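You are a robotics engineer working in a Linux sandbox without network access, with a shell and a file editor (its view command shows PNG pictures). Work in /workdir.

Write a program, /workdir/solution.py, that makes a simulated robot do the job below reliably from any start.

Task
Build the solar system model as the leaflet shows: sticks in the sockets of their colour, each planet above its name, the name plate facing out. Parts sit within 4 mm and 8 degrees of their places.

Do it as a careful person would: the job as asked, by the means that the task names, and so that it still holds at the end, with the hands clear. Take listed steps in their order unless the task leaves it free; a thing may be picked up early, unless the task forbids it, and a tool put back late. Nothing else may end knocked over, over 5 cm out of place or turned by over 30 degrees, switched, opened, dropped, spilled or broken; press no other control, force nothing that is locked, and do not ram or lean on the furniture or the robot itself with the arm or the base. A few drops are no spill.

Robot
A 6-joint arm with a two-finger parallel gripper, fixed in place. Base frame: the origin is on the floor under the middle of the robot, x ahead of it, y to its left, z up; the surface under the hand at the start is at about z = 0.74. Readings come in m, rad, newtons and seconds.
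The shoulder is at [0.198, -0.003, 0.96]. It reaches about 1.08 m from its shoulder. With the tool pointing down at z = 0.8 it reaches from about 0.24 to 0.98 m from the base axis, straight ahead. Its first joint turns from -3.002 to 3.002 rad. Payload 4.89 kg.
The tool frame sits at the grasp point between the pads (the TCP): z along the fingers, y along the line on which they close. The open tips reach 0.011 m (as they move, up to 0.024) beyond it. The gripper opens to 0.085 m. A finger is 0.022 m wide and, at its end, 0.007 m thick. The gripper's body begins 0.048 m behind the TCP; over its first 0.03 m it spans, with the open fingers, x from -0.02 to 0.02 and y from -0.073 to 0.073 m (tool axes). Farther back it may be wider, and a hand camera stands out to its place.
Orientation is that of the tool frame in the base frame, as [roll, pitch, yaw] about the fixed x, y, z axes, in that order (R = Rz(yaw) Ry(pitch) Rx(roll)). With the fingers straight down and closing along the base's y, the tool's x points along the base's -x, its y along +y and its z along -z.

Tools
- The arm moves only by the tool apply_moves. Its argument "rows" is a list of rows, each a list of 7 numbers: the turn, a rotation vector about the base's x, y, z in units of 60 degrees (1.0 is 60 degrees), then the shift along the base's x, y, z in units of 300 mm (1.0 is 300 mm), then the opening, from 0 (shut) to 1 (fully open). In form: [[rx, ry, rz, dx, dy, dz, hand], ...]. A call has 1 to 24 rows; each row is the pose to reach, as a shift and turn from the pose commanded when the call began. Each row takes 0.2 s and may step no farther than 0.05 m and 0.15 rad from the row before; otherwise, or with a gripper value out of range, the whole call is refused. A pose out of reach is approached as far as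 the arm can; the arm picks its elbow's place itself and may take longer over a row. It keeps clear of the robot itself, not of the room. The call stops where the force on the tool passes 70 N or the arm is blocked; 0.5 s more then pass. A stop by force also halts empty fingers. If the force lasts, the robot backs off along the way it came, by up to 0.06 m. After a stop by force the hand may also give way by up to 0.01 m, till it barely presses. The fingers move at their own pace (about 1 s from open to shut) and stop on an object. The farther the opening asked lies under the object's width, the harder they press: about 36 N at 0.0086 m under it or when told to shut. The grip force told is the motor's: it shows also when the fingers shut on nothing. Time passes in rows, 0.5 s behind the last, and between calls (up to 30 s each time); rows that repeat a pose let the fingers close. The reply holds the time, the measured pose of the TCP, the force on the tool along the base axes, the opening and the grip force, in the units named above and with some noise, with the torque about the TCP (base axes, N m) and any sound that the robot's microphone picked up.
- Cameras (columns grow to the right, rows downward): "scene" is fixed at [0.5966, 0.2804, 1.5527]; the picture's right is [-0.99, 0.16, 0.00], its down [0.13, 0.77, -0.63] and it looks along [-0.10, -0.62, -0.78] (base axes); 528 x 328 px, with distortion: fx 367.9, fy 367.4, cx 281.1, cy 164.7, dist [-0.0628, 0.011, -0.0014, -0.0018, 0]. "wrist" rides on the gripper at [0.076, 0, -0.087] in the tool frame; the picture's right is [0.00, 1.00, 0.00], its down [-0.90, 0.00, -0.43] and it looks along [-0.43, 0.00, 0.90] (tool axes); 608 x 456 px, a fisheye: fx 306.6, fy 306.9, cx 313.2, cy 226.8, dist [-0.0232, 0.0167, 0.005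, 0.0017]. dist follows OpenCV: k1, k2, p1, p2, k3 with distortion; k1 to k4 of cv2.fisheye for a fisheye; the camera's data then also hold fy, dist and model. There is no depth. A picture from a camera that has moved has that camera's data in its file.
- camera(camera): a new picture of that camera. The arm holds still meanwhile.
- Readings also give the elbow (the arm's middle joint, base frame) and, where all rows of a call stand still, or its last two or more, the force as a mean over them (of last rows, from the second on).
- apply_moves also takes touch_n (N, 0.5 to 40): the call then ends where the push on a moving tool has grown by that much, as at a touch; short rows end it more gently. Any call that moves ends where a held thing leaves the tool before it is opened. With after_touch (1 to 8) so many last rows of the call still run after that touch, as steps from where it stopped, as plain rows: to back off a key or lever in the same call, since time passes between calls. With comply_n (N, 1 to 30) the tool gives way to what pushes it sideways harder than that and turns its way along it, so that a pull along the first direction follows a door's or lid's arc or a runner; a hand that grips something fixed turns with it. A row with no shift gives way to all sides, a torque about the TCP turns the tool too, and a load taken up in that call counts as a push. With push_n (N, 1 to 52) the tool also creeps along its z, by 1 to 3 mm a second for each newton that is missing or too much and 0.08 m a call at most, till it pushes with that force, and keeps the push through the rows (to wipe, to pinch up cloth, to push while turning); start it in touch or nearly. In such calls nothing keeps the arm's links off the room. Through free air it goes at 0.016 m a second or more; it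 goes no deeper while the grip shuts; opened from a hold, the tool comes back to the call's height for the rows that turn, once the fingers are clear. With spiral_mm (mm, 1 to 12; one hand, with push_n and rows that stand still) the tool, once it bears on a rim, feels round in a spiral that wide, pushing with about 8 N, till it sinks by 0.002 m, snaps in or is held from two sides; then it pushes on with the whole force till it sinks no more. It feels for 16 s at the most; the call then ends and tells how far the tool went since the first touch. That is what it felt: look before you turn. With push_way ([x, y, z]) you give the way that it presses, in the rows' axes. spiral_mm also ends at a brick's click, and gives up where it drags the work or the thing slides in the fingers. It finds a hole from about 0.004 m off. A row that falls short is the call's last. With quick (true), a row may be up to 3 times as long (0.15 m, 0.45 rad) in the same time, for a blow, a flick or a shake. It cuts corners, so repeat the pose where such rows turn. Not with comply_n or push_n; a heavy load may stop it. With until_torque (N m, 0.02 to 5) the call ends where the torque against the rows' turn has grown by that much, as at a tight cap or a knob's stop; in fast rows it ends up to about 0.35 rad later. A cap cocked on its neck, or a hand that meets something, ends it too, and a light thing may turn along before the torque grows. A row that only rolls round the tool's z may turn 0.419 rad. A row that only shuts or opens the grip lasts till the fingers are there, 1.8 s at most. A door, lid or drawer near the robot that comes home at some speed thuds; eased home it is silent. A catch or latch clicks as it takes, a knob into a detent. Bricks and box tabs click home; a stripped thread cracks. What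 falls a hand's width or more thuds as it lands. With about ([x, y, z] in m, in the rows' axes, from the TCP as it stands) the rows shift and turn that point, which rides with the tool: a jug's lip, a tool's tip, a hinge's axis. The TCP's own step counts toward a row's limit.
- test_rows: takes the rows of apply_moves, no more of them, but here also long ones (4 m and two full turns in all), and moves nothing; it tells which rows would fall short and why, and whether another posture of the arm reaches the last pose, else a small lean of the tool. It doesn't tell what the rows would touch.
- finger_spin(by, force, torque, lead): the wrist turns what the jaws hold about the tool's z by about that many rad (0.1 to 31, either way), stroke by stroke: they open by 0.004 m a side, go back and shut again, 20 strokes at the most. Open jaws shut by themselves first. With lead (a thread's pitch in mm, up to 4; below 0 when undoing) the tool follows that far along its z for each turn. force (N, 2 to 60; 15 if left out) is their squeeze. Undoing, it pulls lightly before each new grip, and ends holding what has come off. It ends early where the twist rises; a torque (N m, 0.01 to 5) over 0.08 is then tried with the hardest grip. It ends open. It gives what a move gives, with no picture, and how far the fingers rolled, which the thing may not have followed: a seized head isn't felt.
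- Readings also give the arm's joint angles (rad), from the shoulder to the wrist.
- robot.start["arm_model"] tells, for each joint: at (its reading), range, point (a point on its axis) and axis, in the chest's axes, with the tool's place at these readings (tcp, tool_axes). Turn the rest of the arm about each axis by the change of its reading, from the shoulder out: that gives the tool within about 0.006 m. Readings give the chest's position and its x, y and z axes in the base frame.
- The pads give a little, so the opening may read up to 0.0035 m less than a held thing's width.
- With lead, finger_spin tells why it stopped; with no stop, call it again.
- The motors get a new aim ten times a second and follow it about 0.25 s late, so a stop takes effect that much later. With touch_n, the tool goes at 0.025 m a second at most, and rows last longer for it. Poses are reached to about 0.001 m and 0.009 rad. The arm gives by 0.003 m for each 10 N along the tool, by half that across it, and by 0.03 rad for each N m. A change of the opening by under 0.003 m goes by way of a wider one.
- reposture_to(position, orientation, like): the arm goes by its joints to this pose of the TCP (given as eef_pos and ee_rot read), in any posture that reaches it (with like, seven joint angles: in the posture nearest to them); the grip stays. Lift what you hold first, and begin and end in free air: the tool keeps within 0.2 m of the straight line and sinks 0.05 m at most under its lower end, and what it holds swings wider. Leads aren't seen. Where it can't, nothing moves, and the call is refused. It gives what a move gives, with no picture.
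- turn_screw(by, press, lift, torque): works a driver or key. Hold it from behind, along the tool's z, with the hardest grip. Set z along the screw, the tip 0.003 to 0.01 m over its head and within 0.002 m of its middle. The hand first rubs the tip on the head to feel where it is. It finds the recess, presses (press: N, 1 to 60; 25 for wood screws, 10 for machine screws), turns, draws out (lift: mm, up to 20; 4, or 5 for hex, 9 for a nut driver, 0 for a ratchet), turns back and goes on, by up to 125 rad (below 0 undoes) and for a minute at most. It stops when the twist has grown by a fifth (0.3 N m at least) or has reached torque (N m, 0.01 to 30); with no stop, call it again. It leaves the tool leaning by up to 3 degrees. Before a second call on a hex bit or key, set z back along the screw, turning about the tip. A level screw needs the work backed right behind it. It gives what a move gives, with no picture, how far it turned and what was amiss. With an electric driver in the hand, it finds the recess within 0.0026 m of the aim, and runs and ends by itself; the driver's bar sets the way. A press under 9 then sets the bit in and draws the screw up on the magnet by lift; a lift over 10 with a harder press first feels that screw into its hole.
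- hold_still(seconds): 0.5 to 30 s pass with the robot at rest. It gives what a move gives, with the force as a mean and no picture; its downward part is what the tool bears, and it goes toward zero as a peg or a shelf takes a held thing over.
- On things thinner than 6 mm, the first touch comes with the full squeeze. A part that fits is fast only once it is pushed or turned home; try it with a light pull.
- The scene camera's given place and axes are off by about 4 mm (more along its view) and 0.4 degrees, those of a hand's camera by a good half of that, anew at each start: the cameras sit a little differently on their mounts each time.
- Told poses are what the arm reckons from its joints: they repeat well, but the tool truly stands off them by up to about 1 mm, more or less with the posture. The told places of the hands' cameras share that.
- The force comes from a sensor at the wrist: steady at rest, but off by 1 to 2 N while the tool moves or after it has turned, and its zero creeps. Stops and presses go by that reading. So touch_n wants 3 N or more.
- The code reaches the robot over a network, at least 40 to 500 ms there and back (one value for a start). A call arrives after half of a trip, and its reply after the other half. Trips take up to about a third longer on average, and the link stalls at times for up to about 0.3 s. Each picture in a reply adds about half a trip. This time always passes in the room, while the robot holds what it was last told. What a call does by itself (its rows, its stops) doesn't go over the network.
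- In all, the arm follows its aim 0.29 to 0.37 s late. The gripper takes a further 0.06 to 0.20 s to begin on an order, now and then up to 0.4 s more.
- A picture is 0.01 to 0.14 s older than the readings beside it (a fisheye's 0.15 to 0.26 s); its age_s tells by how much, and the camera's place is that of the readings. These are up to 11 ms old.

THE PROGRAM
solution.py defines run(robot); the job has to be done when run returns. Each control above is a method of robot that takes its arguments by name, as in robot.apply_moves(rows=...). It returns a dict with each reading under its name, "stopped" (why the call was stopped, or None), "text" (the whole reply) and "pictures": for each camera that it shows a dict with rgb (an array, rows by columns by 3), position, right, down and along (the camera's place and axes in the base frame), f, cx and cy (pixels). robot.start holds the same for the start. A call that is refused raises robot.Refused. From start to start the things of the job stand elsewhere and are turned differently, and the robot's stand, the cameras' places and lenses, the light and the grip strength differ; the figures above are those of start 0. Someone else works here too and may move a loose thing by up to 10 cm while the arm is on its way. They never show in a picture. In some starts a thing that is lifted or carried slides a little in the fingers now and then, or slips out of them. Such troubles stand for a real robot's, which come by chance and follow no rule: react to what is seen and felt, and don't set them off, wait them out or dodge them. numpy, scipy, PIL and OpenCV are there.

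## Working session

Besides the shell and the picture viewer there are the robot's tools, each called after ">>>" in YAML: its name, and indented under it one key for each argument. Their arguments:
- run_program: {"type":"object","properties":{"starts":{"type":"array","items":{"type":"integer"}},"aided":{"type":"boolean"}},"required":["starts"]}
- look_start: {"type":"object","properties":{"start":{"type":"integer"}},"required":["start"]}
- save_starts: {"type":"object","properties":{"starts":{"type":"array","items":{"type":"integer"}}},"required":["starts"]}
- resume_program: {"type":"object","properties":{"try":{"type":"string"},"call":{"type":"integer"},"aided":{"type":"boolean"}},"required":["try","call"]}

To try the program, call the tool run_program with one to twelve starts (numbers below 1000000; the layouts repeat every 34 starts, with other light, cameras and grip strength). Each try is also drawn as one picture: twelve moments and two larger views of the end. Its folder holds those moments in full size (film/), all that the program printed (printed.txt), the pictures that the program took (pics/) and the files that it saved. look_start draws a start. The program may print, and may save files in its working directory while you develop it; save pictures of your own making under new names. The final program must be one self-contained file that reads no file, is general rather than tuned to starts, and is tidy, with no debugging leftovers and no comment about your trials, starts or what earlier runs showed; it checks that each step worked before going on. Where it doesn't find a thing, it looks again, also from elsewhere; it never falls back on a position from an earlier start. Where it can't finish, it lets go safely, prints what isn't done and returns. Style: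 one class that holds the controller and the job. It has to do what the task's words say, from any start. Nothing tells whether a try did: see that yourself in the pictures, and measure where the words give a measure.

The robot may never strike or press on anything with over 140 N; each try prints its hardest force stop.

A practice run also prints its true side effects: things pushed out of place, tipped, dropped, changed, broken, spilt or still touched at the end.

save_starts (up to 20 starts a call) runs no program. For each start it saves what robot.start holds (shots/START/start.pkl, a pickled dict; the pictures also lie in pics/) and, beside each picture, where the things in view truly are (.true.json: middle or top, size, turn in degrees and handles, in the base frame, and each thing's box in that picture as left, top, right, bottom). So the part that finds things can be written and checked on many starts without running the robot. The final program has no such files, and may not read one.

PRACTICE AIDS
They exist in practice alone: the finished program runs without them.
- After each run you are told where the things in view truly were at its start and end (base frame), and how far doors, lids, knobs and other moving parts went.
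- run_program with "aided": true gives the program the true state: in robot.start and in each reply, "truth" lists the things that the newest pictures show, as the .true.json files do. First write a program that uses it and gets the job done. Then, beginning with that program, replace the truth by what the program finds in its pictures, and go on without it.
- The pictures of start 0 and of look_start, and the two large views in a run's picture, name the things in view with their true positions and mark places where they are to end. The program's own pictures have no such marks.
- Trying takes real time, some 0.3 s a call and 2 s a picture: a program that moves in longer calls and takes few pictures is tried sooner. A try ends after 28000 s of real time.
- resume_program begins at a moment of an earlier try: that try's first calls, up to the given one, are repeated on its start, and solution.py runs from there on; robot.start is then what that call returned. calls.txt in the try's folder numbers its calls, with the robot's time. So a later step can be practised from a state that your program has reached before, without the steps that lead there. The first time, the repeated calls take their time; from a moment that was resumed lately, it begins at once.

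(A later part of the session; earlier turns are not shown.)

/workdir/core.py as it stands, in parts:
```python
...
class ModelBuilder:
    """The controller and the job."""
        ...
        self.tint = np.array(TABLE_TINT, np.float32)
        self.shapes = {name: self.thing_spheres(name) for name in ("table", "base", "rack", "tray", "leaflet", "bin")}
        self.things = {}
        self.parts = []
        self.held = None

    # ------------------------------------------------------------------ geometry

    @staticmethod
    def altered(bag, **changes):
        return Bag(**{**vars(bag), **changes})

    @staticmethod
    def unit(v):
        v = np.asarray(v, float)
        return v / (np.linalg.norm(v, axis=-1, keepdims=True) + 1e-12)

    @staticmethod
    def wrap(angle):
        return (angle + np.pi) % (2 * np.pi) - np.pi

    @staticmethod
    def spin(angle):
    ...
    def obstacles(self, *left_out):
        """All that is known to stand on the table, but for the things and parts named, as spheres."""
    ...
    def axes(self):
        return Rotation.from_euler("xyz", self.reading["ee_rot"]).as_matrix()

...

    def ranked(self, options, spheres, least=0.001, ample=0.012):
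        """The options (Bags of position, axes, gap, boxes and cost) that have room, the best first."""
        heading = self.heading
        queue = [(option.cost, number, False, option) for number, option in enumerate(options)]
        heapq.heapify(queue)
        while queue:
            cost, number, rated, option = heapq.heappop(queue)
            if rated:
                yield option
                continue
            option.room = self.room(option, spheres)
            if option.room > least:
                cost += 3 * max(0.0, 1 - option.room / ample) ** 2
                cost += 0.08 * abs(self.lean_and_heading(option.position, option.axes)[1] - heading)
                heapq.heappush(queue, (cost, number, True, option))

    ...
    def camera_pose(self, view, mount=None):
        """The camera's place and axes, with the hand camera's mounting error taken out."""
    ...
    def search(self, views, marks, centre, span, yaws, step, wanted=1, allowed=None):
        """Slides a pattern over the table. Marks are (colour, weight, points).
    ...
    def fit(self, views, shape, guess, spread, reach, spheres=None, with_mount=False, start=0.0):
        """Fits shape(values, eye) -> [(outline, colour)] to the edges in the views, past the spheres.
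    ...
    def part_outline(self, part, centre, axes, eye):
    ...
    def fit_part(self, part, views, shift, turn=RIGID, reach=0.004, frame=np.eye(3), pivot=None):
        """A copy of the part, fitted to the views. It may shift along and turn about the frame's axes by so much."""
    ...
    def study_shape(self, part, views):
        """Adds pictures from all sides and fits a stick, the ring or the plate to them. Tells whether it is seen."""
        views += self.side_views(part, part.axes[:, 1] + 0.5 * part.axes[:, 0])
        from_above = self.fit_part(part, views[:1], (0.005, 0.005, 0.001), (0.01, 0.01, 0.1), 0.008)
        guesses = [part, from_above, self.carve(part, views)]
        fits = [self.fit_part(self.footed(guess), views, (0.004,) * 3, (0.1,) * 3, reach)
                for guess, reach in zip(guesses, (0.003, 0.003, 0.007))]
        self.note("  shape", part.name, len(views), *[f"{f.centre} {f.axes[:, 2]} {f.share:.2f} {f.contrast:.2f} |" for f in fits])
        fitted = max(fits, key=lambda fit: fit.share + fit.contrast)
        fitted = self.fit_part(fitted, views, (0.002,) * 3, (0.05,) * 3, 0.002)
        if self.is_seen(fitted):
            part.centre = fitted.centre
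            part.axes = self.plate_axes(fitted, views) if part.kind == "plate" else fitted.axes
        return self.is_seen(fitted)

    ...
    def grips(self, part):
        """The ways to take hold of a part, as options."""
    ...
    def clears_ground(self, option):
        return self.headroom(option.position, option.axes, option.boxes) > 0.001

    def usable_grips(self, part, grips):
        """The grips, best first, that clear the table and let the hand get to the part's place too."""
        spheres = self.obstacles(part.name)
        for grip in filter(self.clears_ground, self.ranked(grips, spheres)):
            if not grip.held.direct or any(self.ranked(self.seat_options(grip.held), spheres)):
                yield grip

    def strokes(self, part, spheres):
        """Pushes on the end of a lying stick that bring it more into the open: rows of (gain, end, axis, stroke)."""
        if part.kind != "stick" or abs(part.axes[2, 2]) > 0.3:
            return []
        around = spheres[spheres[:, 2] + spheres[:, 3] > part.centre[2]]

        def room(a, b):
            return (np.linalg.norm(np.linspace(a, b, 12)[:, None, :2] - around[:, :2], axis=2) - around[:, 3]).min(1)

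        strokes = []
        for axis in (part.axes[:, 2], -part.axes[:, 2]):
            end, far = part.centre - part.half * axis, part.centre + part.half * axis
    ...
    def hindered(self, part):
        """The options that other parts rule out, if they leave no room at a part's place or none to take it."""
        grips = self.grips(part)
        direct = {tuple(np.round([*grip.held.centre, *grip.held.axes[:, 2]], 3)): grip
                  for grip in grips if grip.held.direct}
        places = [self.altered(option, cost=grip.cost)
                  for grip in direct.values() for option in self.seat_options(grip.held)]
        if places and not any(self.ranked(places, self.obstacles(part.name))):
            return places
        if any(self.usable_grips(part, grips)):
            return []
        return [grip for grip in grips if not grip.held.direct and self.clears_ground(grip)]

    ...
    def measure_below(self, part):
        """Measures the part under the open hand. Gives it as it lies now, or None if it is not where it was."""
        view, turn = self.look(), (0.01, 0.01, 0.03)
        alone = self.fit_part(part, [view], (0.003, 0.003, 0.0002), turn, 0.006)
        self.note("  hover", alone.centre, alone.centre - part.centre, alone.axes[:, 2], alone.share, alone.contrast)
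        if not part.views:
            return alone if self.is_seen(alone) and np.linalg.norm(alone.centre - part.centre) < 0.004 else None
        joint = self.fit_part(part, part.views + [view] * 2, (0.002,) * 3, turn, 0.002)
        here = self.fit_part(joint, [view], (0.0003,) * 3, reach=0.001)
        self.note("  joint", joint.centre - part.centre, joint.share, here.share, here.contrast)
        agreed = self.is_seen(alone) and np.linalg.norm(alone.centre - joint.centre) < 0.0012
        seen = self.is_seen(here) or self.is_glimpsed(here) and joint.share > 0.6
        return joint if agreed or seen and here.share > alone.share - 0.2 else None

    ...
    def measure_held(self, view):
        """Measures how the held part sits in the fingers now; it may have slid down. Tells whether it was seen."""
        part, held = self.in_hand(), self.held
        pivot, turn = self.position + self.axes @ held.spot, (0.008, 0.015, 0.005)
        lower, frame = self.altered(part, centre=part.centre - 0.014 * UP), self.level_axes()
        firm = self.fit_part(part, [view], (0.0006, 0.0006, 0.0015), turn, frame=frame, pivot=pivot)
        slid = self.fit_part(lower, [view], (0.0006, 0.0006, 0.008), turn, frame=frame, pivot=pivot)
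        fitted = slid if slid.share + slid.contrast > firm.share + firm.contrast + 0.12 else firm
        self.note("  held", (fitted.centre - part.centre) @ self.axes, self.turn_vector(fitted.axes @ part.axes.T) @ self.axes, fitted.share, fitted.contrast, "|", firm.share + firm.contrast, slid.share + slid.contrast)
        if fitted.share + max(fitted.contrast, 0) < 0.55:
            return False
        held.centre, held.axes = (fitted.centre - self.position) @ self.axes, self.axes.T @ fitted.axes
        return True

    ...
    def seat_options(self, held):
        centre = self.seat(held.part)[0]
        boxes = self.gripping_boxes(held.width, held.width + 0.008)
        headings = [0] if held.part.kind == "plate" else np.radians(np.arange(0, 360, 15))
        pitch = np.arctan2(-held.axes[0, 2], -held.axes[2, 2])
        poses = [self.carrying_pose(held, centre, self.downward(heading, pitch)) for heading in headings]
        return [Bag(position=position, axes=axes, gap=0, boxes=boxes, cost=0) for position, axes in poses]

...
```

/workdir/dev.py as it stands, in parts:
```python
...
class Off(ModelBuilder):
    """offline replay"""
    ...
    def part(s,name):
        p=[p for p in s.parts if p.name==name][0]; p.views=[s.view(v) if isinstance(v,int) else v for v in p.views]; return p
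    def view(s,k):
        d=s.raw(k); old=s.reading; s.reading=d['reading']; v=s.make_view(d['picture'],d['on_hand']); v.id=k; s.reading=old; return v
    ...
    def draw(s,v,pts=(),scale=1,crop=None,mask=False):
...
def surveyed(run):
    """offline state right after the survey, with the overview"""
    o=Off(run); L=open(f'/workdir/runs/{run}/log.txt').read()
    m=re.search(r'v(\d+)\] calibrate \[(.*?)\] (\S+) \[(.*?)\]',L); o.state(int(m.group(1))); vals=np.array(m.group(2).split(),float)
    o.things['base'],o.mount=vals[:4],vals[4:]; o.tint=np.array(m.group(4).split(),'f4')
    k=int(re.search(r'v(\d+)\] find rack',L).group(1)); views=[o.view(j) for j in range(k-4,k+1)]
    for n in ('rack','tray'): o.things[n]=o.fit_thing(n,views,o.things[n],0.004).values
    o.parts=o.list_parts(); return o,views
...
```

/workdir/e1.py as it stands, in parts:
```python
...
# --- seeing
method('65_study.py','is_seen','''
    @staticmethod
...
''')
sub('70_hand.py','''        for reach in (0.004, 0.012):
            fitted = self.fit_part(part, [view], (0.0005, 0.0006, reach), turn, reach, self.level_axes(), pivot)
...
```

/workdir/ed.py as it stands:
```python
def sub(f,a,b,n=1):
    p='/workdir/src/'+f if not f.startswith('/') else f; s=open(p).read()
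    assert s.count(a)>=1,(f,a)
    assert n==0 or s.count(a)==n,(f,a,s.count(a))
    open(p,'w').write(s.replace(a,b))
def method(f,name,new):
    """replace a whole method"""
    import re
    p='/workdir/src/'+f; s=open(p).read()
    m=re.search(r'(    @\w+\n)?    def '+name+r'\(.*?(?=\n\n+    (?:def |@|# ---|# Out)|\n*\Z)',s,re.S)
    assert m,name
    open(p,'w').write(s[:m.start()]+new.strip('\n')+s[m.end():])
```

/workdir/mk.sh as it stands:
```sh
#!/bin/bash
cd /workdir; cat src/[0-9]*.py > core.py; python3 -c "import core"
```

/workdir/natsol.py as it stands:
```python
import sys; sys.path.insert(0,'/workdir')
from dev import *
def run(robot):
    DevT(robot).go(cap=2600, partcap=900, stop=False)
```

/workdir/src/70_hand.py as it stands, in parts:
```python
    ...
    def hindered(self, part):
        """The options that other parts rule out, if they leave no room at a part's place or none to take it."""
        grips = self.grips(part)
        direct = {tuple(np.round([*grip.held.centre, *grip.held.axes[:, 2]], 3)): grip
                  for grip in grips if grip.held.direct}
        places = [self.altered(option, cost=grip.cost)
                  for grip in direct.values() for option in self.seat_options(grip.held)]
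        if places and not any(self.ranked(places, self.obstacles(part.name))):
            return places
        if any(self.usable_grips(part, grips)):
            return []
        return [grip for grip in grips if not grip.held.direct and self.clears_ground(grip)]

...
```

```bash
cd /workdir && cat > t46.py <<'E'
from dev import *
import cv2,re
ims=[]
for run in ('028_start191','028_start196'):
    L=open(f'runs/{run}/log.txt').read()
    i=L.index('=== install yellow stick of Earth'); m=re.search(r'v(\d+)\]   hover (.*)',L[i:]); k=int(m.group(1)); print(m.group(2))
    o=Off(run,k); v=o.view(k); p=o.part('yellow stick of Earth'); eye=o.camera_pose(v)[0]
    f=o.fit_part(p,[v],(0.003,0.003,0.0002),(0.01,0.01,0.03),0.006); g=o.fit_part(p,[v],(0.001,0.001,0.0002),(0.01,0.01,0.03),0.002)
    print(f.centre-p.centre,f.share,f.contrast,g.centre-p.centre,g.share,g.contrast)
    ims.append(o.draw(v,[o.part_outline(f,f.centre,f.axes,eye)],scale=3,crop=(p.centre,700)))
cv2.imwrite('v/a.png',np.hstack(ims))
E
python3 t46.py; python3 - <<'E'
import glob,re,numpy as np
from collections import defaultdict
D=defaultdict(list); H=[]
for f in sorted(glob.glob('/workdir/runs/02[3-9]*/log.txt')):
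    cur=None
    for l in open(f):
        m=re.search(r'\] seat (.*?) \[.* room (\S+)',l)
        if m: D[m.group(1)].append(float(m.group(2)))
        m=re.search(r'\] grip (.*?) \[',l)
        if m: cur=m.group(1)
        m=re.search(r'\]   hover \[.*?\] \[(.*?)\] \[.*?\] (\S+) (\S+)',l)
        if m and 'stick' in cur:
            d=np.array(m.group(1).split(),float)
            if np.linalg.norm(d)>0.0022: H.append((f.split('/')[-2],cur,d,m.group(2)))
for n,L in D.items():
    if min(L)<0.008: print(n,np.round(np.sort(L)*1000).astype(int))
for h in H: print(*h)
E
```

```text
[ 0.7407 -0.0036  0.7827] [ 0.0005  0.0054 -0.    ] [0.002  0.0003 1.    ] 0.7347 0.4561
[ 0.0005  0.0054 -0.    ] 0.7346938775510204 0.4561205343058219 [0.0007 0.     0.    ] 0.775 0.6852673321962357
[ 0.7368 -0.0779  0.783 ] [ 0.0005  0.0058 -0.    ] [-0.0038 -0.0036  1.    ] 0.6954 0.3828
[ 0.0005  0.0058 -0.    ] 0.6953611326217651 0.3827784250001423 [ 0.0005  0.0003 -0.    ] 0.7560975609756098 0.6371809222349306
red stick of Mars [7 7 7 7 8 8 8 8 8 8 8 8 8 8 8 8 8 8 8 8]
red stick of Mercury [7 7 7 8 8 8 8 8 8 8 8 8 8 8 8 8 8 8 8 8]
Mars [8 8 8 8 8 8 8 8 8 8 8 8 8 8 8 8 8 8 8 8]
Mercury [6 6 6 6 6 6 6 7 7 7 7 7 7 7 7 7 7 7 7]
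ring [6 7 7 7 7 7 7 7 7 7 7 7 7 7 7 7 7 7 7 7 7 7 7 7]
name plate [ 1  1  2  2  2  3  3  3  3  4  4  4  4  4  4  4  4  4  4  5  5  5 11 11]
026_start188 red stick of Mars [ 0.002  0.001 -0.   ] 0.8919
028_start191 yellow stick of Earth [ 0.0005  0.0054 -0.    ] 0.7347
028_start196 yellow stick of Earth [ 0.0005  0.0058 -0.    ] 0.6954
```

View /workdir/v/a.png

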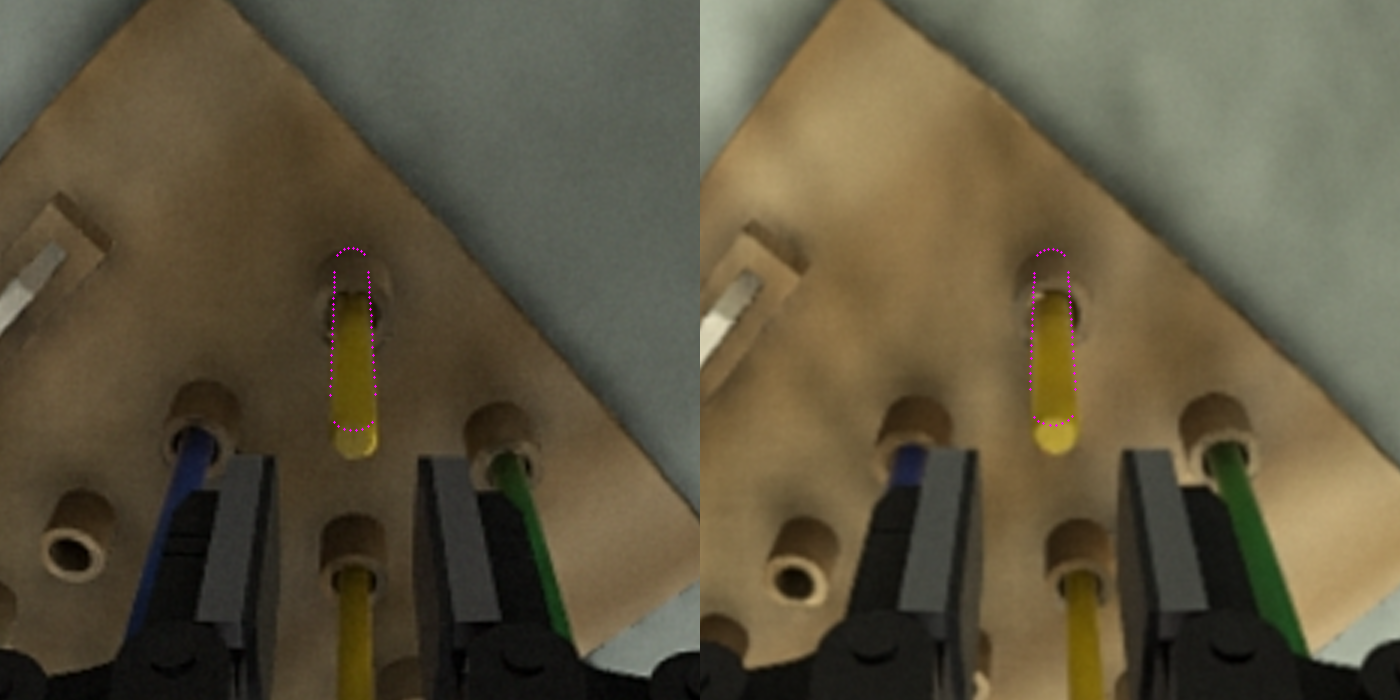

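```bash
cd /workdir && cat > e2.py <<'E'
from ed import *
sub('70_hand.py','''        alone = self.fit_part(part, [view], (0.003, 0.003, 0.0002), turn, 0.006)
''','''        alone = max((self.fit_part(part, [view], (off, off, 0.0002), turn, 2 * off) for off in (0.001, 0.003)),
                    key=self.score)
''')
sub('65_study.py','''    @staticmethod
    def is_seen(fitted):
        return fitted.share > 0.35 and fitted.contrast > 0.05 and fitted.share + fitted.contrast > 0.7
''','''    @staticmethod
    def score(fitted):
        return fitted.share + fitted.contrast

    def is_seen(self, fitted):
        return fitted.share > 0.35 and fitted.contrast > 0.05 and self.score(fitted) > 0.7
''')
sub('65_study.py','max(fits, key=lambda fit: fit.share + fit.contrast)','max(fits, key=self.score)')
sub('70_hand.py','slid if slid.share + slid.contrast > firm.share + firm.contrast + 0.12 else firm','slid if self.score(slid) > self.score(firm) + 0.12 else firm')
method('70_hand.py','usable_grips','''
    def usable_grips(self, part, grips):
        """The grips, best first, that clear the table and let the hand get to the part's place too."""
        seat_rooms = {}

        def room(grip, spheres):
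            here, key = self.room(grip, spheres) if self.clears_ground(grip) else -1.0, self.grip_key(grip.held)
            if here > 0 and grip.held.direct and key not in seat_rooms:
                seat_rooms[key] = max(self.room(option, spheres) for option in self.seat_options(grip.held))
            return min(here, 2 * seat_rooms.get(key, 1.0) - 0.002) if grip.held.direct else here

        return self.ranked(grips, self.obstacles(part.name), room=room)

    @staticmethod
    def grip_key(held):
        """The same for all grips that have a part alike in the hand."""
        return tuple(np.round([*held.centre, *held.axes[:, 2], *held.axes[:, 1] * (held.part.kind == "plate")], 3))
''')
sub('70_hand.py','''        direct = {tuple(np.round([*grip.held.centre, *grip.held.axes[:, 2]], 3)): grip
                  for grip in grips if grip.held.direct}
''','''        direct = {self.grip_key(grip.held): grip for grip in grips if grip.held.direct}
''')
sub('30_motion.py','def ranked(self, options, spheres, least=0.001, ample=0.012):','def ranked(self, options, spheres, least=0.001, ample=0.012, room=None):')
sub('30_motion.py','option.room = self.room(option, spheres)','option.room = (room or self.room)(option, spheres)')
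E
cp core.py core_028.py; python3 e2.py && ./mk.sh && cat > t47.py <<'E'
from dev import *
import re,core_028
for run in sys.argv[1:]:
    L=open(f'runs/{run}/log.txt').read()
    for m in re.finditer(r'v(\d+)\] grip (.*?) \[.*direct True',L):
        k=int(m.group(1))+1; name=m.group(2)
        o=Off(run,k); p=o.part(name); out=[]
        for f in (lambda: next(iter(o.usable_grips(p,o.grips(p))),None), lambda: next(iter(core_028.ModelBuilder.usable_grips(o,p,o.grips(p))),None)):
            t=time.time(); g=f(); t=time.time()-t
            if g is None: out.append(None); continue
            sph=o.obstacles(p.name)
            out.append((round(np.degrees(np.arctan2(-g.held.upward[0],-g.held.upward[2]))),round(g.held.centre[2]*1000),round(o.room(g,sph)*1000),round(max(o.room(s,sph) for s in o.seat_options(g.held))*1000),g.held.direct,round(t,1)))
        if out[0][:5]!=out[1][:5] or out[0][5]>1 or name=='name plate': print(run,name,'new',*map(str,out[0]),'old',*map(str,out[1]))
E
python3 t47.py 028_start192 028_start189 028_start193 028_start195 026_start179 026_start188
```

```text
028_start192 red stick of Mars new 0 27 10 8 True 1.2 old 0 27 10 8 True 0.8
028_start192 red stick of Mercury new 0 27 9 8 True 1.6 old 0 27 9 8 True 0.8
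028_start192 Venus new 5 13 6 10 True 1.2 old 5 13 6 10 True 0.7
028_start192 Jupiter new 5 4 6 20 True 2.2 old 5 4 6 20 True 1.2
028_start192 name plate new 5 30 10 8 True 0.4 old 0 26 7 2 True 0.1
028_start192 name plate new 10 26 40 7 True 0.1 old 5 22 40 2 True 0.0
028_start189 red stick of Mars new 0 27 9 8 True 1.1 old 0 27 9 8 True 0.7
028_start189 Mars new 15 17 6 8 True 2.1 old 15 17 6 8 True 1.1
028_start189 Sun new 0 9 8 22 True 1.1 old 0 9 8 22 True 0.8
028_start189 name plate new 5 30 10 8 True 0.4 old 0 30 11 4 True 0.1
028_start193 Earth new 0 20 10 11 True 1.4 old 0 20 10 11 True 0.7
028_start193 Venus new 5 14 5 10 True 1.2 old 5 14 5 10 True 0.8
028_start193 Uranus new -5 14 8 13 True 1.6 old -5 14 8 13 True 1.0
028_start193 name plate new 5 30 10 7 True 0.4 old 0 30 11 3 True 0.2
028_start195 name plate new 5 30 10 7 True 0.4 old 0 26 7 2 True 0.1
026_start179 Neptune new 0 14 9 13 True 1.1 old 0 14 9 13 True 0.7
026_start179 name plate new 5 30 10 8 True 0.4 old 0 30 11 4 True 0.1
026_start188 Earth new 0 20 9 11 True 1.5 old 0 20 9 11 True 0.9
026_start188 Venus new 0 20 9 10 True 1.5 old 0 20 9 10 True 0.9
026_start188 name plate new 5 30 10 8 True 0.4 old 0 30 11 4 True 0.1
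```

```bash
cd /workdir && cat > e2.py <<'E'
from ed import *
sub('70_hand.py','not any(self.ranked(places, self.obstacles(part.name))):','not any(self.ranked(places, self.obstacles(part.name), 0.0015)):')
E
python3 e2.py && ./mk.sh && cp natsol.py solution.py
```

```text
(no output)
```

>>> run_program:
  starts: [197,199,200,201,202,203]

```text
start 197: the program ran to its end; ended at 1024 s after 630 calls; force stops 0; side effects: none; picture: runs/029_start197/film.png
truly, at the start (base frame, m): starry model base middle [0.558, -0.182, 0.759], turned -137.0 degrees; red stick middle [0.691, 0.039, 0.773], turned -138.0 degrees; grey planet middle [0.213, -0.493, 0.75], turned -155.0 degrees; yellow stick middle [0.765, 0.032, 0.783], turned -138.0 degrees; cream planet middle [0.438, -0.417, 0.761], turned 35.0 degrees; yellow stick middle [0.766, 0.106, 0.783], turned -138.0 degrees; blue planet middle [0.158, -0.316, 0.754], turned 36.0 degrees; red stick middle [0.691, -0.035, 0.773], turned -138.0 degrees; red planet middle [0.135, -0.421, 0.751], turned 24.0 degrees; green stick middle [0.803, 0.065, 0.793], turned -138.0 degrees; brown planet middle [0.346, -0.556, 0.771], turned 70.0 degrees; planet ring middle [0.242, -0.306, 0.758], turned -135.0 degrees; green stick middle [0.654, 0.006, 0.793], turned -138.0 degrees; yellow planet middle [0.33, -0.374, 0.766], turned 126.0 degrees; blue stick middle [0.729, 0.073, 0.803], turned -138.0 degrees; teal planet middle [0.319, -0.248, 0.765], turned -75.0 degrees
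truly, at the end (base frame, m): starry model base middle [0.558, -0.182, 0.759], turned -137.0 degrees; grey planet middle [0.54, -0.132, 0.806], turned -67.0 degrees; cream planet middle [0.532, -0.239, 0.829], turned 35.0 degrees; yellow stick middle [0.624, -0.158, 0.793], turned -139.0 degrees; blue planet middle [0.624, -0.158, 0.83], turned 36.0 degrees; red planet middle [0.486, -0.149, 0.807], turned 42.0 degrees; brown planet middle [0.589, -0.266, 0.859], turned 70.0 degrees; planet ring middle [0.6, -0.092, 0.853], turned -136.0 degrees; green stick middle [0.6, -0.092, 0.803], turned -138.0 degrees; yellow planet middle [0.6, -0.092, 0.854], turned 129.0 degrees; blue stick middle [0.665, -0.231, 0.813], turned -139.0 degrees; teal planet middle [0.457, -0.219, 0.873], turned -75.0 degrees; blue stick middle [0.457, -0.219, 0.813], turned -139.0 degrees; purple planet middle [0.665, -0.23, 0.872], turned 63.0 degrees; white post middle [0.559, -0.182, 0.823], turned -140.0 degrees; sun ball middle [0.559, -0.181, 0.899], turned -135.0 degrees
The model is complete.

start 199: the program ran to its end; ended at 953 s after 515 calls; force stops 0; side effects: none; picture: runs/029_start199/film.png
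truly, at the start (base frame, m): starry model base middle [0.574, -0.206, 0.759], turned -133.0 degrees; red stick middle [0.734, -0.01, 0.773], turned -129.0 degrees; grey planet middle [0.272, -0.47, 0.758], turned 112.0 degrees; yellow stick middle [0.808, -0.006, 0.783], turned -129.0 degrees; cream planet middle [0.214, -0.501, 0.753], turned -14.0 degrees; yellow stick middle [0.797, 0.068, 0.783], turned -129.0 degrees; blue planet middle [0.384, -0.532, 0.762], turned 18.0 degrees; red stick middle [0.745, -0.084, 0.773], turned -129.0 degrees; red planet middle [0.194, -0.424, 0.759], turned -162.0 degrees; green stick middle [0.84, 0.033, 0.793], turned -129.0 degrees; brown planet middle [0.315, -0.593, 0.763], turned -151.0 degrees; planet ring middle [0.277, -0.341, 0.758], turned -135.0 degrees; green stick middle [0.703, -0.049, 0.793], turned -129.0 degrees; yellow planet middle [0.407, -0.414, 0.766], turned 70.0 degrees; blue stick middle [0.765, 0.029, 0.803], turned -129.0 degrees; teal planet middle [0.217, -0.373, 0.765], turned 147.0 degrees
truly, at the end (base frame, m): starry model base middle [0.574, -0.206, 0.759], turned -133.0 degrees; grey planet middle [0.551, -0.157, 0.806], turned 37.0 degrees; yellow stick middle [0.553, -0.265, 0.793], turned -129.0 degrees; cream planet middle [0.553, -0.264, 0.829], turned -14.0 degrees; yellow stick middle [0.637, -0.176, 0.793], turned -130.0 degrees; blue planet middle [0.638, -0.176, 0.83], turned 18.0 degrees; red planet middle [0.499, -0.179, 0.807], turned -168.0 degrees; green stick middle [0.612, -0.287, 0.803], turned -129.0 degrees; brown planet middle [0.614, -0.286, 0.859], turned -151.0 degrees; planet ring middle [0.608, -0.112, 0.853], turned -75.0 degrees; green stick middle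 [0.608, -0.113, 0.803], turned -129.0 degrees; yellow planet middle [0.608, -0.113, 0.854], turned 68.0 degrees; blue stick middle [0.684, -0.246, 0.813], turned -130.0 degrees; teal planet middle [0.476, -0.251, 0.873], turned 149.0 degrees; blue stick middle [0.476, -0.252, 0.813], turned -129.0 degrees; purple planet middle [0.684, -0.246, 0.872], turned -141.0 degrees
The model is complete.

start 200: the program ran to its end; ended at 851 s after 547 calls; force stops 0; side effects: none; picture: runs/029_start200/film.png
truly, at the start (base frame, m): starry model base middle [0.508, -0.312, 0.759], turned -135.0 degrees; red stick middle [0.635, -0.098, 0.773], turned -128.0 degrees; grey planet middle [0.281, -0.298, 0.75], turned 13.0 degrees; yellow stick middle [0.709, -0.092, 0.783], turned -128.0 degrees; cream planet middle [0.17, -0.35, 0.753], turned 0.0 degrees; yellow stick middle [0.696, -0.019, 0.783], turned -128.0 degrees; blue planet middle [0.279, -0.579, 0.762], turned -150.0 degrees; red stick middle [0.648, -0.171, 0.773], turned -128.0 degrees; red planet middle [0.26, -0.465, 0.759], turned -145.0 degrees; green stick middle [0.74, -0.052, 0.793], turned -128.0 degrees; brown planet middle [0.238, -0.661, 0.763], turned -50.0 degrees; planet ring middle [0.206, -0.412, 0.758], turned -135.0 degrees; green stick middle [0.604, -0.137, 0.793], turned -128.0 degrees; yellow planet middle [0.237, -0.528, 0.766], turned -19.0 degrees; blue stick middle [0.666, -0.058, 0.803], turned -128.0 degrees; teal planet middle [0.303, -0.433, 0.765], turned 167.0 degrees
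truly, at the end (base frame, m): starry model base middle [0.508, -0.312, 0.759], turned -135.0 degrees; grey planet middle [0.488, -0.263, 0.806], turned 13.0 degrees; cream planet middle [0.485, -0.369, 0.829], turned 1.0 degrees; yellow stick middle [0.573, -0.285, 0.793], turned -128.0 degrees; blue planet middle [0.573, -0.285, 0.83], turned -150.0 degrees; red planet middle [0.434, -0.282, 0.807], turned -40.0 degrees; green stick middle [0.544, -0.395, 0.803], turned -127.0 degrees; brown planet middle [0.545, -0.395, 0.859], turned -50.0 degrees; planet ring middle [0.545, -0.22, 0.853], turned -91.0 degrees; green stick middle [0.545, -0.22, 0.803], turned -128.0 degrees; yellow planet middle [0.546, -0.22, 0.854], turned -1.0 degrees; blue stick middle [0.616, -0.356, 0.813], turned -127.0 degrees; teal planet middle [0.409, -0.354, 0.873], turned 167.0 degrees; blue stick middle [0.409, -0.354, 0.813], turned -143.0 degrees; purple planet middle [0.617, -0.357, 0.872], turned 128.0 degrees; white post middle [0.508, -0.312, 0.823], turned -130.0 degrees
The model is complete.

start 201: the program ran to its end; ended at 1742 s after 1840 calls; force stops 0; side effects: none; picture: runs/029_start201/film.png
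truly, at the start (base frame, m): starry model base middle [0.51, -0.289, 0.759], turned -131.0 degrees; red stick middle [0.661, -0.095, 0.773], turned -131.0 degrees; grey planet middle [0.092, -0.437, 0.75], turned -84.0 degrees; yellow stick middle [0.735, -0.094, 0.783], turned -131.0 degrees; cream planet middle [0.3, -0.644, 0.761], turned 152.0 degrees; yellow stick middle [0.727, -0.02, 0.783], turned -131.0 degrees; blue planet middle [0.18, -0.353, 0.754], turned 35.0 degrees; red stick middle [0.669, -0.169, 0.773], turned -131.0 degrees; red planet middle [0.346, -0.412, 0.759], turned 101.0 degrees; green stick middle [0.768, -0.056, 0.793], turned -131.0 degrees; brown planet middle [0.277, -0.36, 0.771], turned -149.0 degrees; planet ring middle [0.217, -0.412, 0.758], turned -136.0 degrees; green stick middle [0.628, -0.132, 0.793], turned -131.0 degrees; yellow planet middle [0.433, -0.641, 0.758], turned 154.0 degrees; blue stick middle [0.694, -0.057, 0.803], turned -131.0 degrees; teal planet middle [0.267, -0.257, 0.757], turned 143.0 degrees
truly, at the end (base frame, m): starry model base middle [0.51, -0.289, 0.759], turned -131.0 degrees; red stick middle [0.434, -0.264, 0.783], turned -131.0 degrees; grey planet middle [0.487, -0.241, 0.806], turned 71.0 degrees; yellow stick middle [0.49, -0.348, 0.793], turned -131.0 degrees; cream planet middle [0.49, -0.347, 0.829], turned 152.0 degrees; yellow stick middle [0.573, -0.258, 0.793], turned -131.0 degrees; blue planet middle [0.573, -0.258, 0.83], turned 35.0 degrees; red stick middle [0.486, -0.241, 0.783], turned -131.0 degrees; red planet middle [0.435, -0.264, 0.807], turned 116.0 degrees; brown planet middle [0.552, -0.37, 0.859], turned -149.0 degrees; planet ring middle [0.542, -0.196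, 0.853], turned 164.0 degrees; green stick middle [0.542, -0.195, 0.803], turned -130.0 degrees; yellow planet middle [0.542, -0.196, 0.854], turned 156.0 degrees; blue stick middle [0.621, -0.327, 0.813], turned -134.0 degrees; teal planet middle [0.414, -0.337, 0.873], turned 143.0 degrees; blue stick middle [0.414, -0.337, 0.813], turned -146.0 degrees
ABORT cap

start 202: the program ran to its end; ended at 808 s after 529 calls; force stops 0; side effects: none; picture: runs/029_start202/film.png
truly, at the start (base frame, m): starry model base middle [0.454, -0.219, 0.759], turned -132.0 degrees; red stick middle [0.638, -0.068, 0.773], turned -136.0 degrees; grey planet middle [0.364, -0.382, 0.75], turned 170.0 degrees; yellow stick middle [0.712, -0.072, 0.783], turned -136.0 degrees; cream planet middle [0.443, -0.502, 0.753], turned 3.0 degrees; yellow stick middle [0.71, 0.002, 0.783], turned -136.0 degrees; blue planet middle [0.188, -0.464, 0.762], turned -8.0 degrees; red stick middle [0.641, -0.142, 0.773], turned -136.0 degrees; red planet middle [0.215, -0.304, 0.759], turned -83.0 degrees; green stick middle [0.748, -0.037, 0.793], turned -136.0 degrees; brown planet middle [0.273, -0.54, 0.771], turned -101.0 degrees; planet ring middle [0.171, -0.376, 0.758], turned -135.0 degrees; green stick middle [0.602, -0.102, 0.793], turned -136.0 degrees; yellow planet middle [0.378, -0.448, 0.766], turned 55.0 degrees; blue stick middle [0.674, -0.033, 0.803], turned -136.0 degrees; teal planet middle [0.376, -0.594, 0.757], turned 83.0 degrees
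truly, at the end (base frame, m): starry model base middle [0.454, -0.219, 0.759], turned -132.0 degrees; grey planet middle [0.431, -0.17, 0.806], turned 170.0 degrees; cream planet middle [0.432, -0.278, 0.829], turned 2.0 degrees; yellow stick middle [0.517, -0.19, 0.793], turned -136.0 degrees; blue planet middle [0.517, -0.19, 0.83], turned -8.0 degrees; red planet middle [0.379, -0.192, 0.807], turned -98.0 degrees; green stick middle [0.492, -0.3, 0.803], turned -136.0 degrees; brown planet middle [0.492, -0.299, 0.859], turned -100.0 degrees; planet ring middle [0.487, -0.126, 0.853], turned -164.0 degrees; green stick middle [0.487, -0.126, 0.803], turned -136.0 degrees; yellow planet middle [0.487, -0.126, 0.854], turned 52.0 degrees; blue stick middle [0.564, -0.259, 0.813], turned -136.0 degrees; teal planet middle [0.357, -0.265, 0.873], turned 82.0 degrees; blue stick middle [0.356, -0.265, 0.813], turned -151.0 degrees; purple planet middle [0.564, -0.258, 0.872], turned 94.0 degrees; white post middle [0.453, -0.219, 0.823], turned -136.0 degrees
The model is complete.

start 203: the program ran to its end; ended at 1476 s after 778 calls; force stops 0; side effects: none; picture: runs/029_start203/film.png
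truly, at the start (base frame, m): starry model base middle [0.44, -0.283, 0.759], turned -131.0 degrees; red stick middle [0.613, -0.095, 0.773], turned -133.0 degrees; grey planet middle [0.202, -0.319, 0.758], turned 61.0 degrees; yellow stick middle [0.688, -0.097, 0.783], turned -133.0 degrees; cream planet middle [0.3, -0.536, 0.761], turned -21.0 degrees; yellow stick middle [0.682, -0.022, 0.783], turned -133.0 degrees; blue planet middle [0.178, -0.491, 0.762], turned 128.0 degrees; red stick middle [0.619, -0.169, 0.773], turned -133.0 degrees; red planet middle [0.114, -0.577, 0.751], turned -65.0 degrees; green stick middle [0.722, -0.06, 0.793], turned -133.0 degrees; brown planet middle [0.141, -0.747, 0.763], turned -179.0 degrees; planet ring middle [0.138, -0.409, 0.758], turned -136.0 degrees; green stick middle [0.579, -0.131, 0.793], turned -133.0 degrees; yellow planet middle [0.357, -0.466, 0.766], turned 135.0 degrees; blue stick middle [0.648, -0.059, 0.803], turned -133.0 degrees; teal planet middle [0.25, -0.416, 0.765], turned -88.0 degrees
truly, at the end (base frame, m): starry model base middle [0.44, -0.283, 0.759], turned -131.0 degrees; grey planet middle [0.417, -0.235, 0.806], turned 76.0 degrees; cream planet middle [0.421, -0.341, 0.829], turned -21.0 degrees; yellow stick middle [0.503, -0.251, 0.793], turned -134.0 degrees; blue planet middle [0.503, -0.251, 0.83], turned 128.0 degrees; red planet middle [0.364, -0.258, 0.807], turned 176.0 degrees; green stick middle [0.482, -0.362, 0.803], turned -134.0 degrees; brown planet middle [0.484, -0.36, 0.859], turned -134.0 degrees; planet ring middle [0.47, -0.188, 0.853], turned -151.0 degrees; green stick middle [0.471, -0.189, 0.803], turned -133.0 degrees; yellow planet middle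 [0.471, -0.189, 0.854], turned 152.0 degrees; blue stick middle [0.551, -0.319, 0.813], turned -133.0 degrees; teal planet middle [0.344, -0.331, 0.873], turned -87.0 degrees; blue stick middle [0.344, -0.332, 0.813], turned -164.0 degrees; purple planet middle [0.551, -0.319, 0.872], turned 139.0 degrees; white post middle [0.44, -0.283, 0.823], turned -133.0 degrees
The model is complete.
```

```bash
cd /workdir; ls -d 029* runs/029* 2>/dev/null; cat sm.sh; cat pl.sh; wc -l src/*.py core.py
```

```text
runs/029_start197
runs/029_start199
runs/029_start200
runs/029_start201
runs/029_start202
runs/029_start203
#!/bin/bash
# one-line summaries: time per part and unusual events
for r in "$@"; do python3 - $r <<'P'
import re,sys
L=open(f'/workdir/runs/{sys.argv[1]}/log.txt').read().split('\n'); out=[]; cur=None
for l in L:
    m=re.match(r'\[(\d+)s v(-?\d+)\] (.*)',l)
    if not m: continue
    t,w=int(m.group(1)),m.group(3)
    if w.startswith('=== install'): cur=dict(t=t,n=w[12:],g=0,sd=0,touch=0,ev=[],chk=0)
    elif cur is not None:
        if w.startswith('grip'): cur['g']+=1
        elif w.startswith('set down'): cur['sd']+=1
        elif w.startswith('  touch'): cur['touch']+=1
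        elif w.startswith('check'): cur['chk']+=1
        elif w.startswith('find rack'): cur['ev'].append('look')
        elif w.split()[0] in('lost','DROP','nudge','clear','ABORT'): cur['ev'].append(w.split()[0])
        elif w.startswith('   reply') and 'touch' not in w and 'push' not in w.lower() and 'click' not in w: cur['ev'].append('R:'+w[11:50])
        elif w.startswith('=== end'):
            ok='True' in w
            if not ok or cur['g']!=1 or cur['touch']!=1 or cur['ev'] or cur['chk']!=1: out.append(f"  {cur['n']}@{cur['t']} {t-cur['t']}s {'ok' if ok else 'FAIL'} grips{cur['g']} down{cur['sd']} touch{cur['touch']} chk{cur['chk']} {' '.join(cur['ev'])}")
            cur=None
print(sys.argv[1],t,'s'); print('\n'.join(out))
P
done
#!/bin/bash
# log of one part: pl.sh RUN NAME [nth] [lines]
awk -v N="$2" -v K="${3:-1}" 'index($0,"=== install " N){n++} n==K{print} n==K&&index($0,"=== end"){exit}' runs/$1/log.txt | grep -v "\] find \|unreachable\|candidate\|marks\|  base \|  over " | sed 's/array//; s/np.float64//; s/  */ /g' | cut -c1-175 | head -${4:-60}
    89 src/00_head.py
   107 src/10_geom.py
   129 src/20_world.py
   234 src/30_motion.py
   225 src/40_vision.py
   166 src/50_survey.py
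   184 src/60_parts.py
   113 src/62_axis.py
   125 src/65_study.py
   505 src/70_hand.py
   172 src/90_job.py
  2049 core.py
  4098 total
```

```bash
cd /workdir; ./sm.sh 029_start197 029_start199 029_start200 029_start201 029_start202 029_start203
```

```text
029_start197 1022 s
  red stick of Mercury@92 161s ok grips2 down0 touch1 chk1 R:stopped in row 12: the held thing left  lost look
  Mercury@491 132s ok grips3 down2 touch1 chk1 
029_start199 949 s

029_start200 849 s
  Mars@295 97s ok grips2 down0 touch1 chk1 
  Sun@714 65s ok grips1 down0 touch3 chk1 
029_start201 1741 s
  Mercury@398 184s FAIL grips0 down0 touch0 chk0 look look look look
  Venus@625 132s ok grips1 down0 touch1 chk1 look
  Mercury@1107 173s FAIL grips0 down0 touch0 chk0 look look look look
  Mercury@1307 434s ok grips5 down4 touch1 chk1 look look look clear
029_start202 805 s

029_start203 1472 s
  Jupiter@638 193s ok grips4 down3 touch1 chk1 
  Sun@990 393s ok grips4 down3 touch23 chk1 
```

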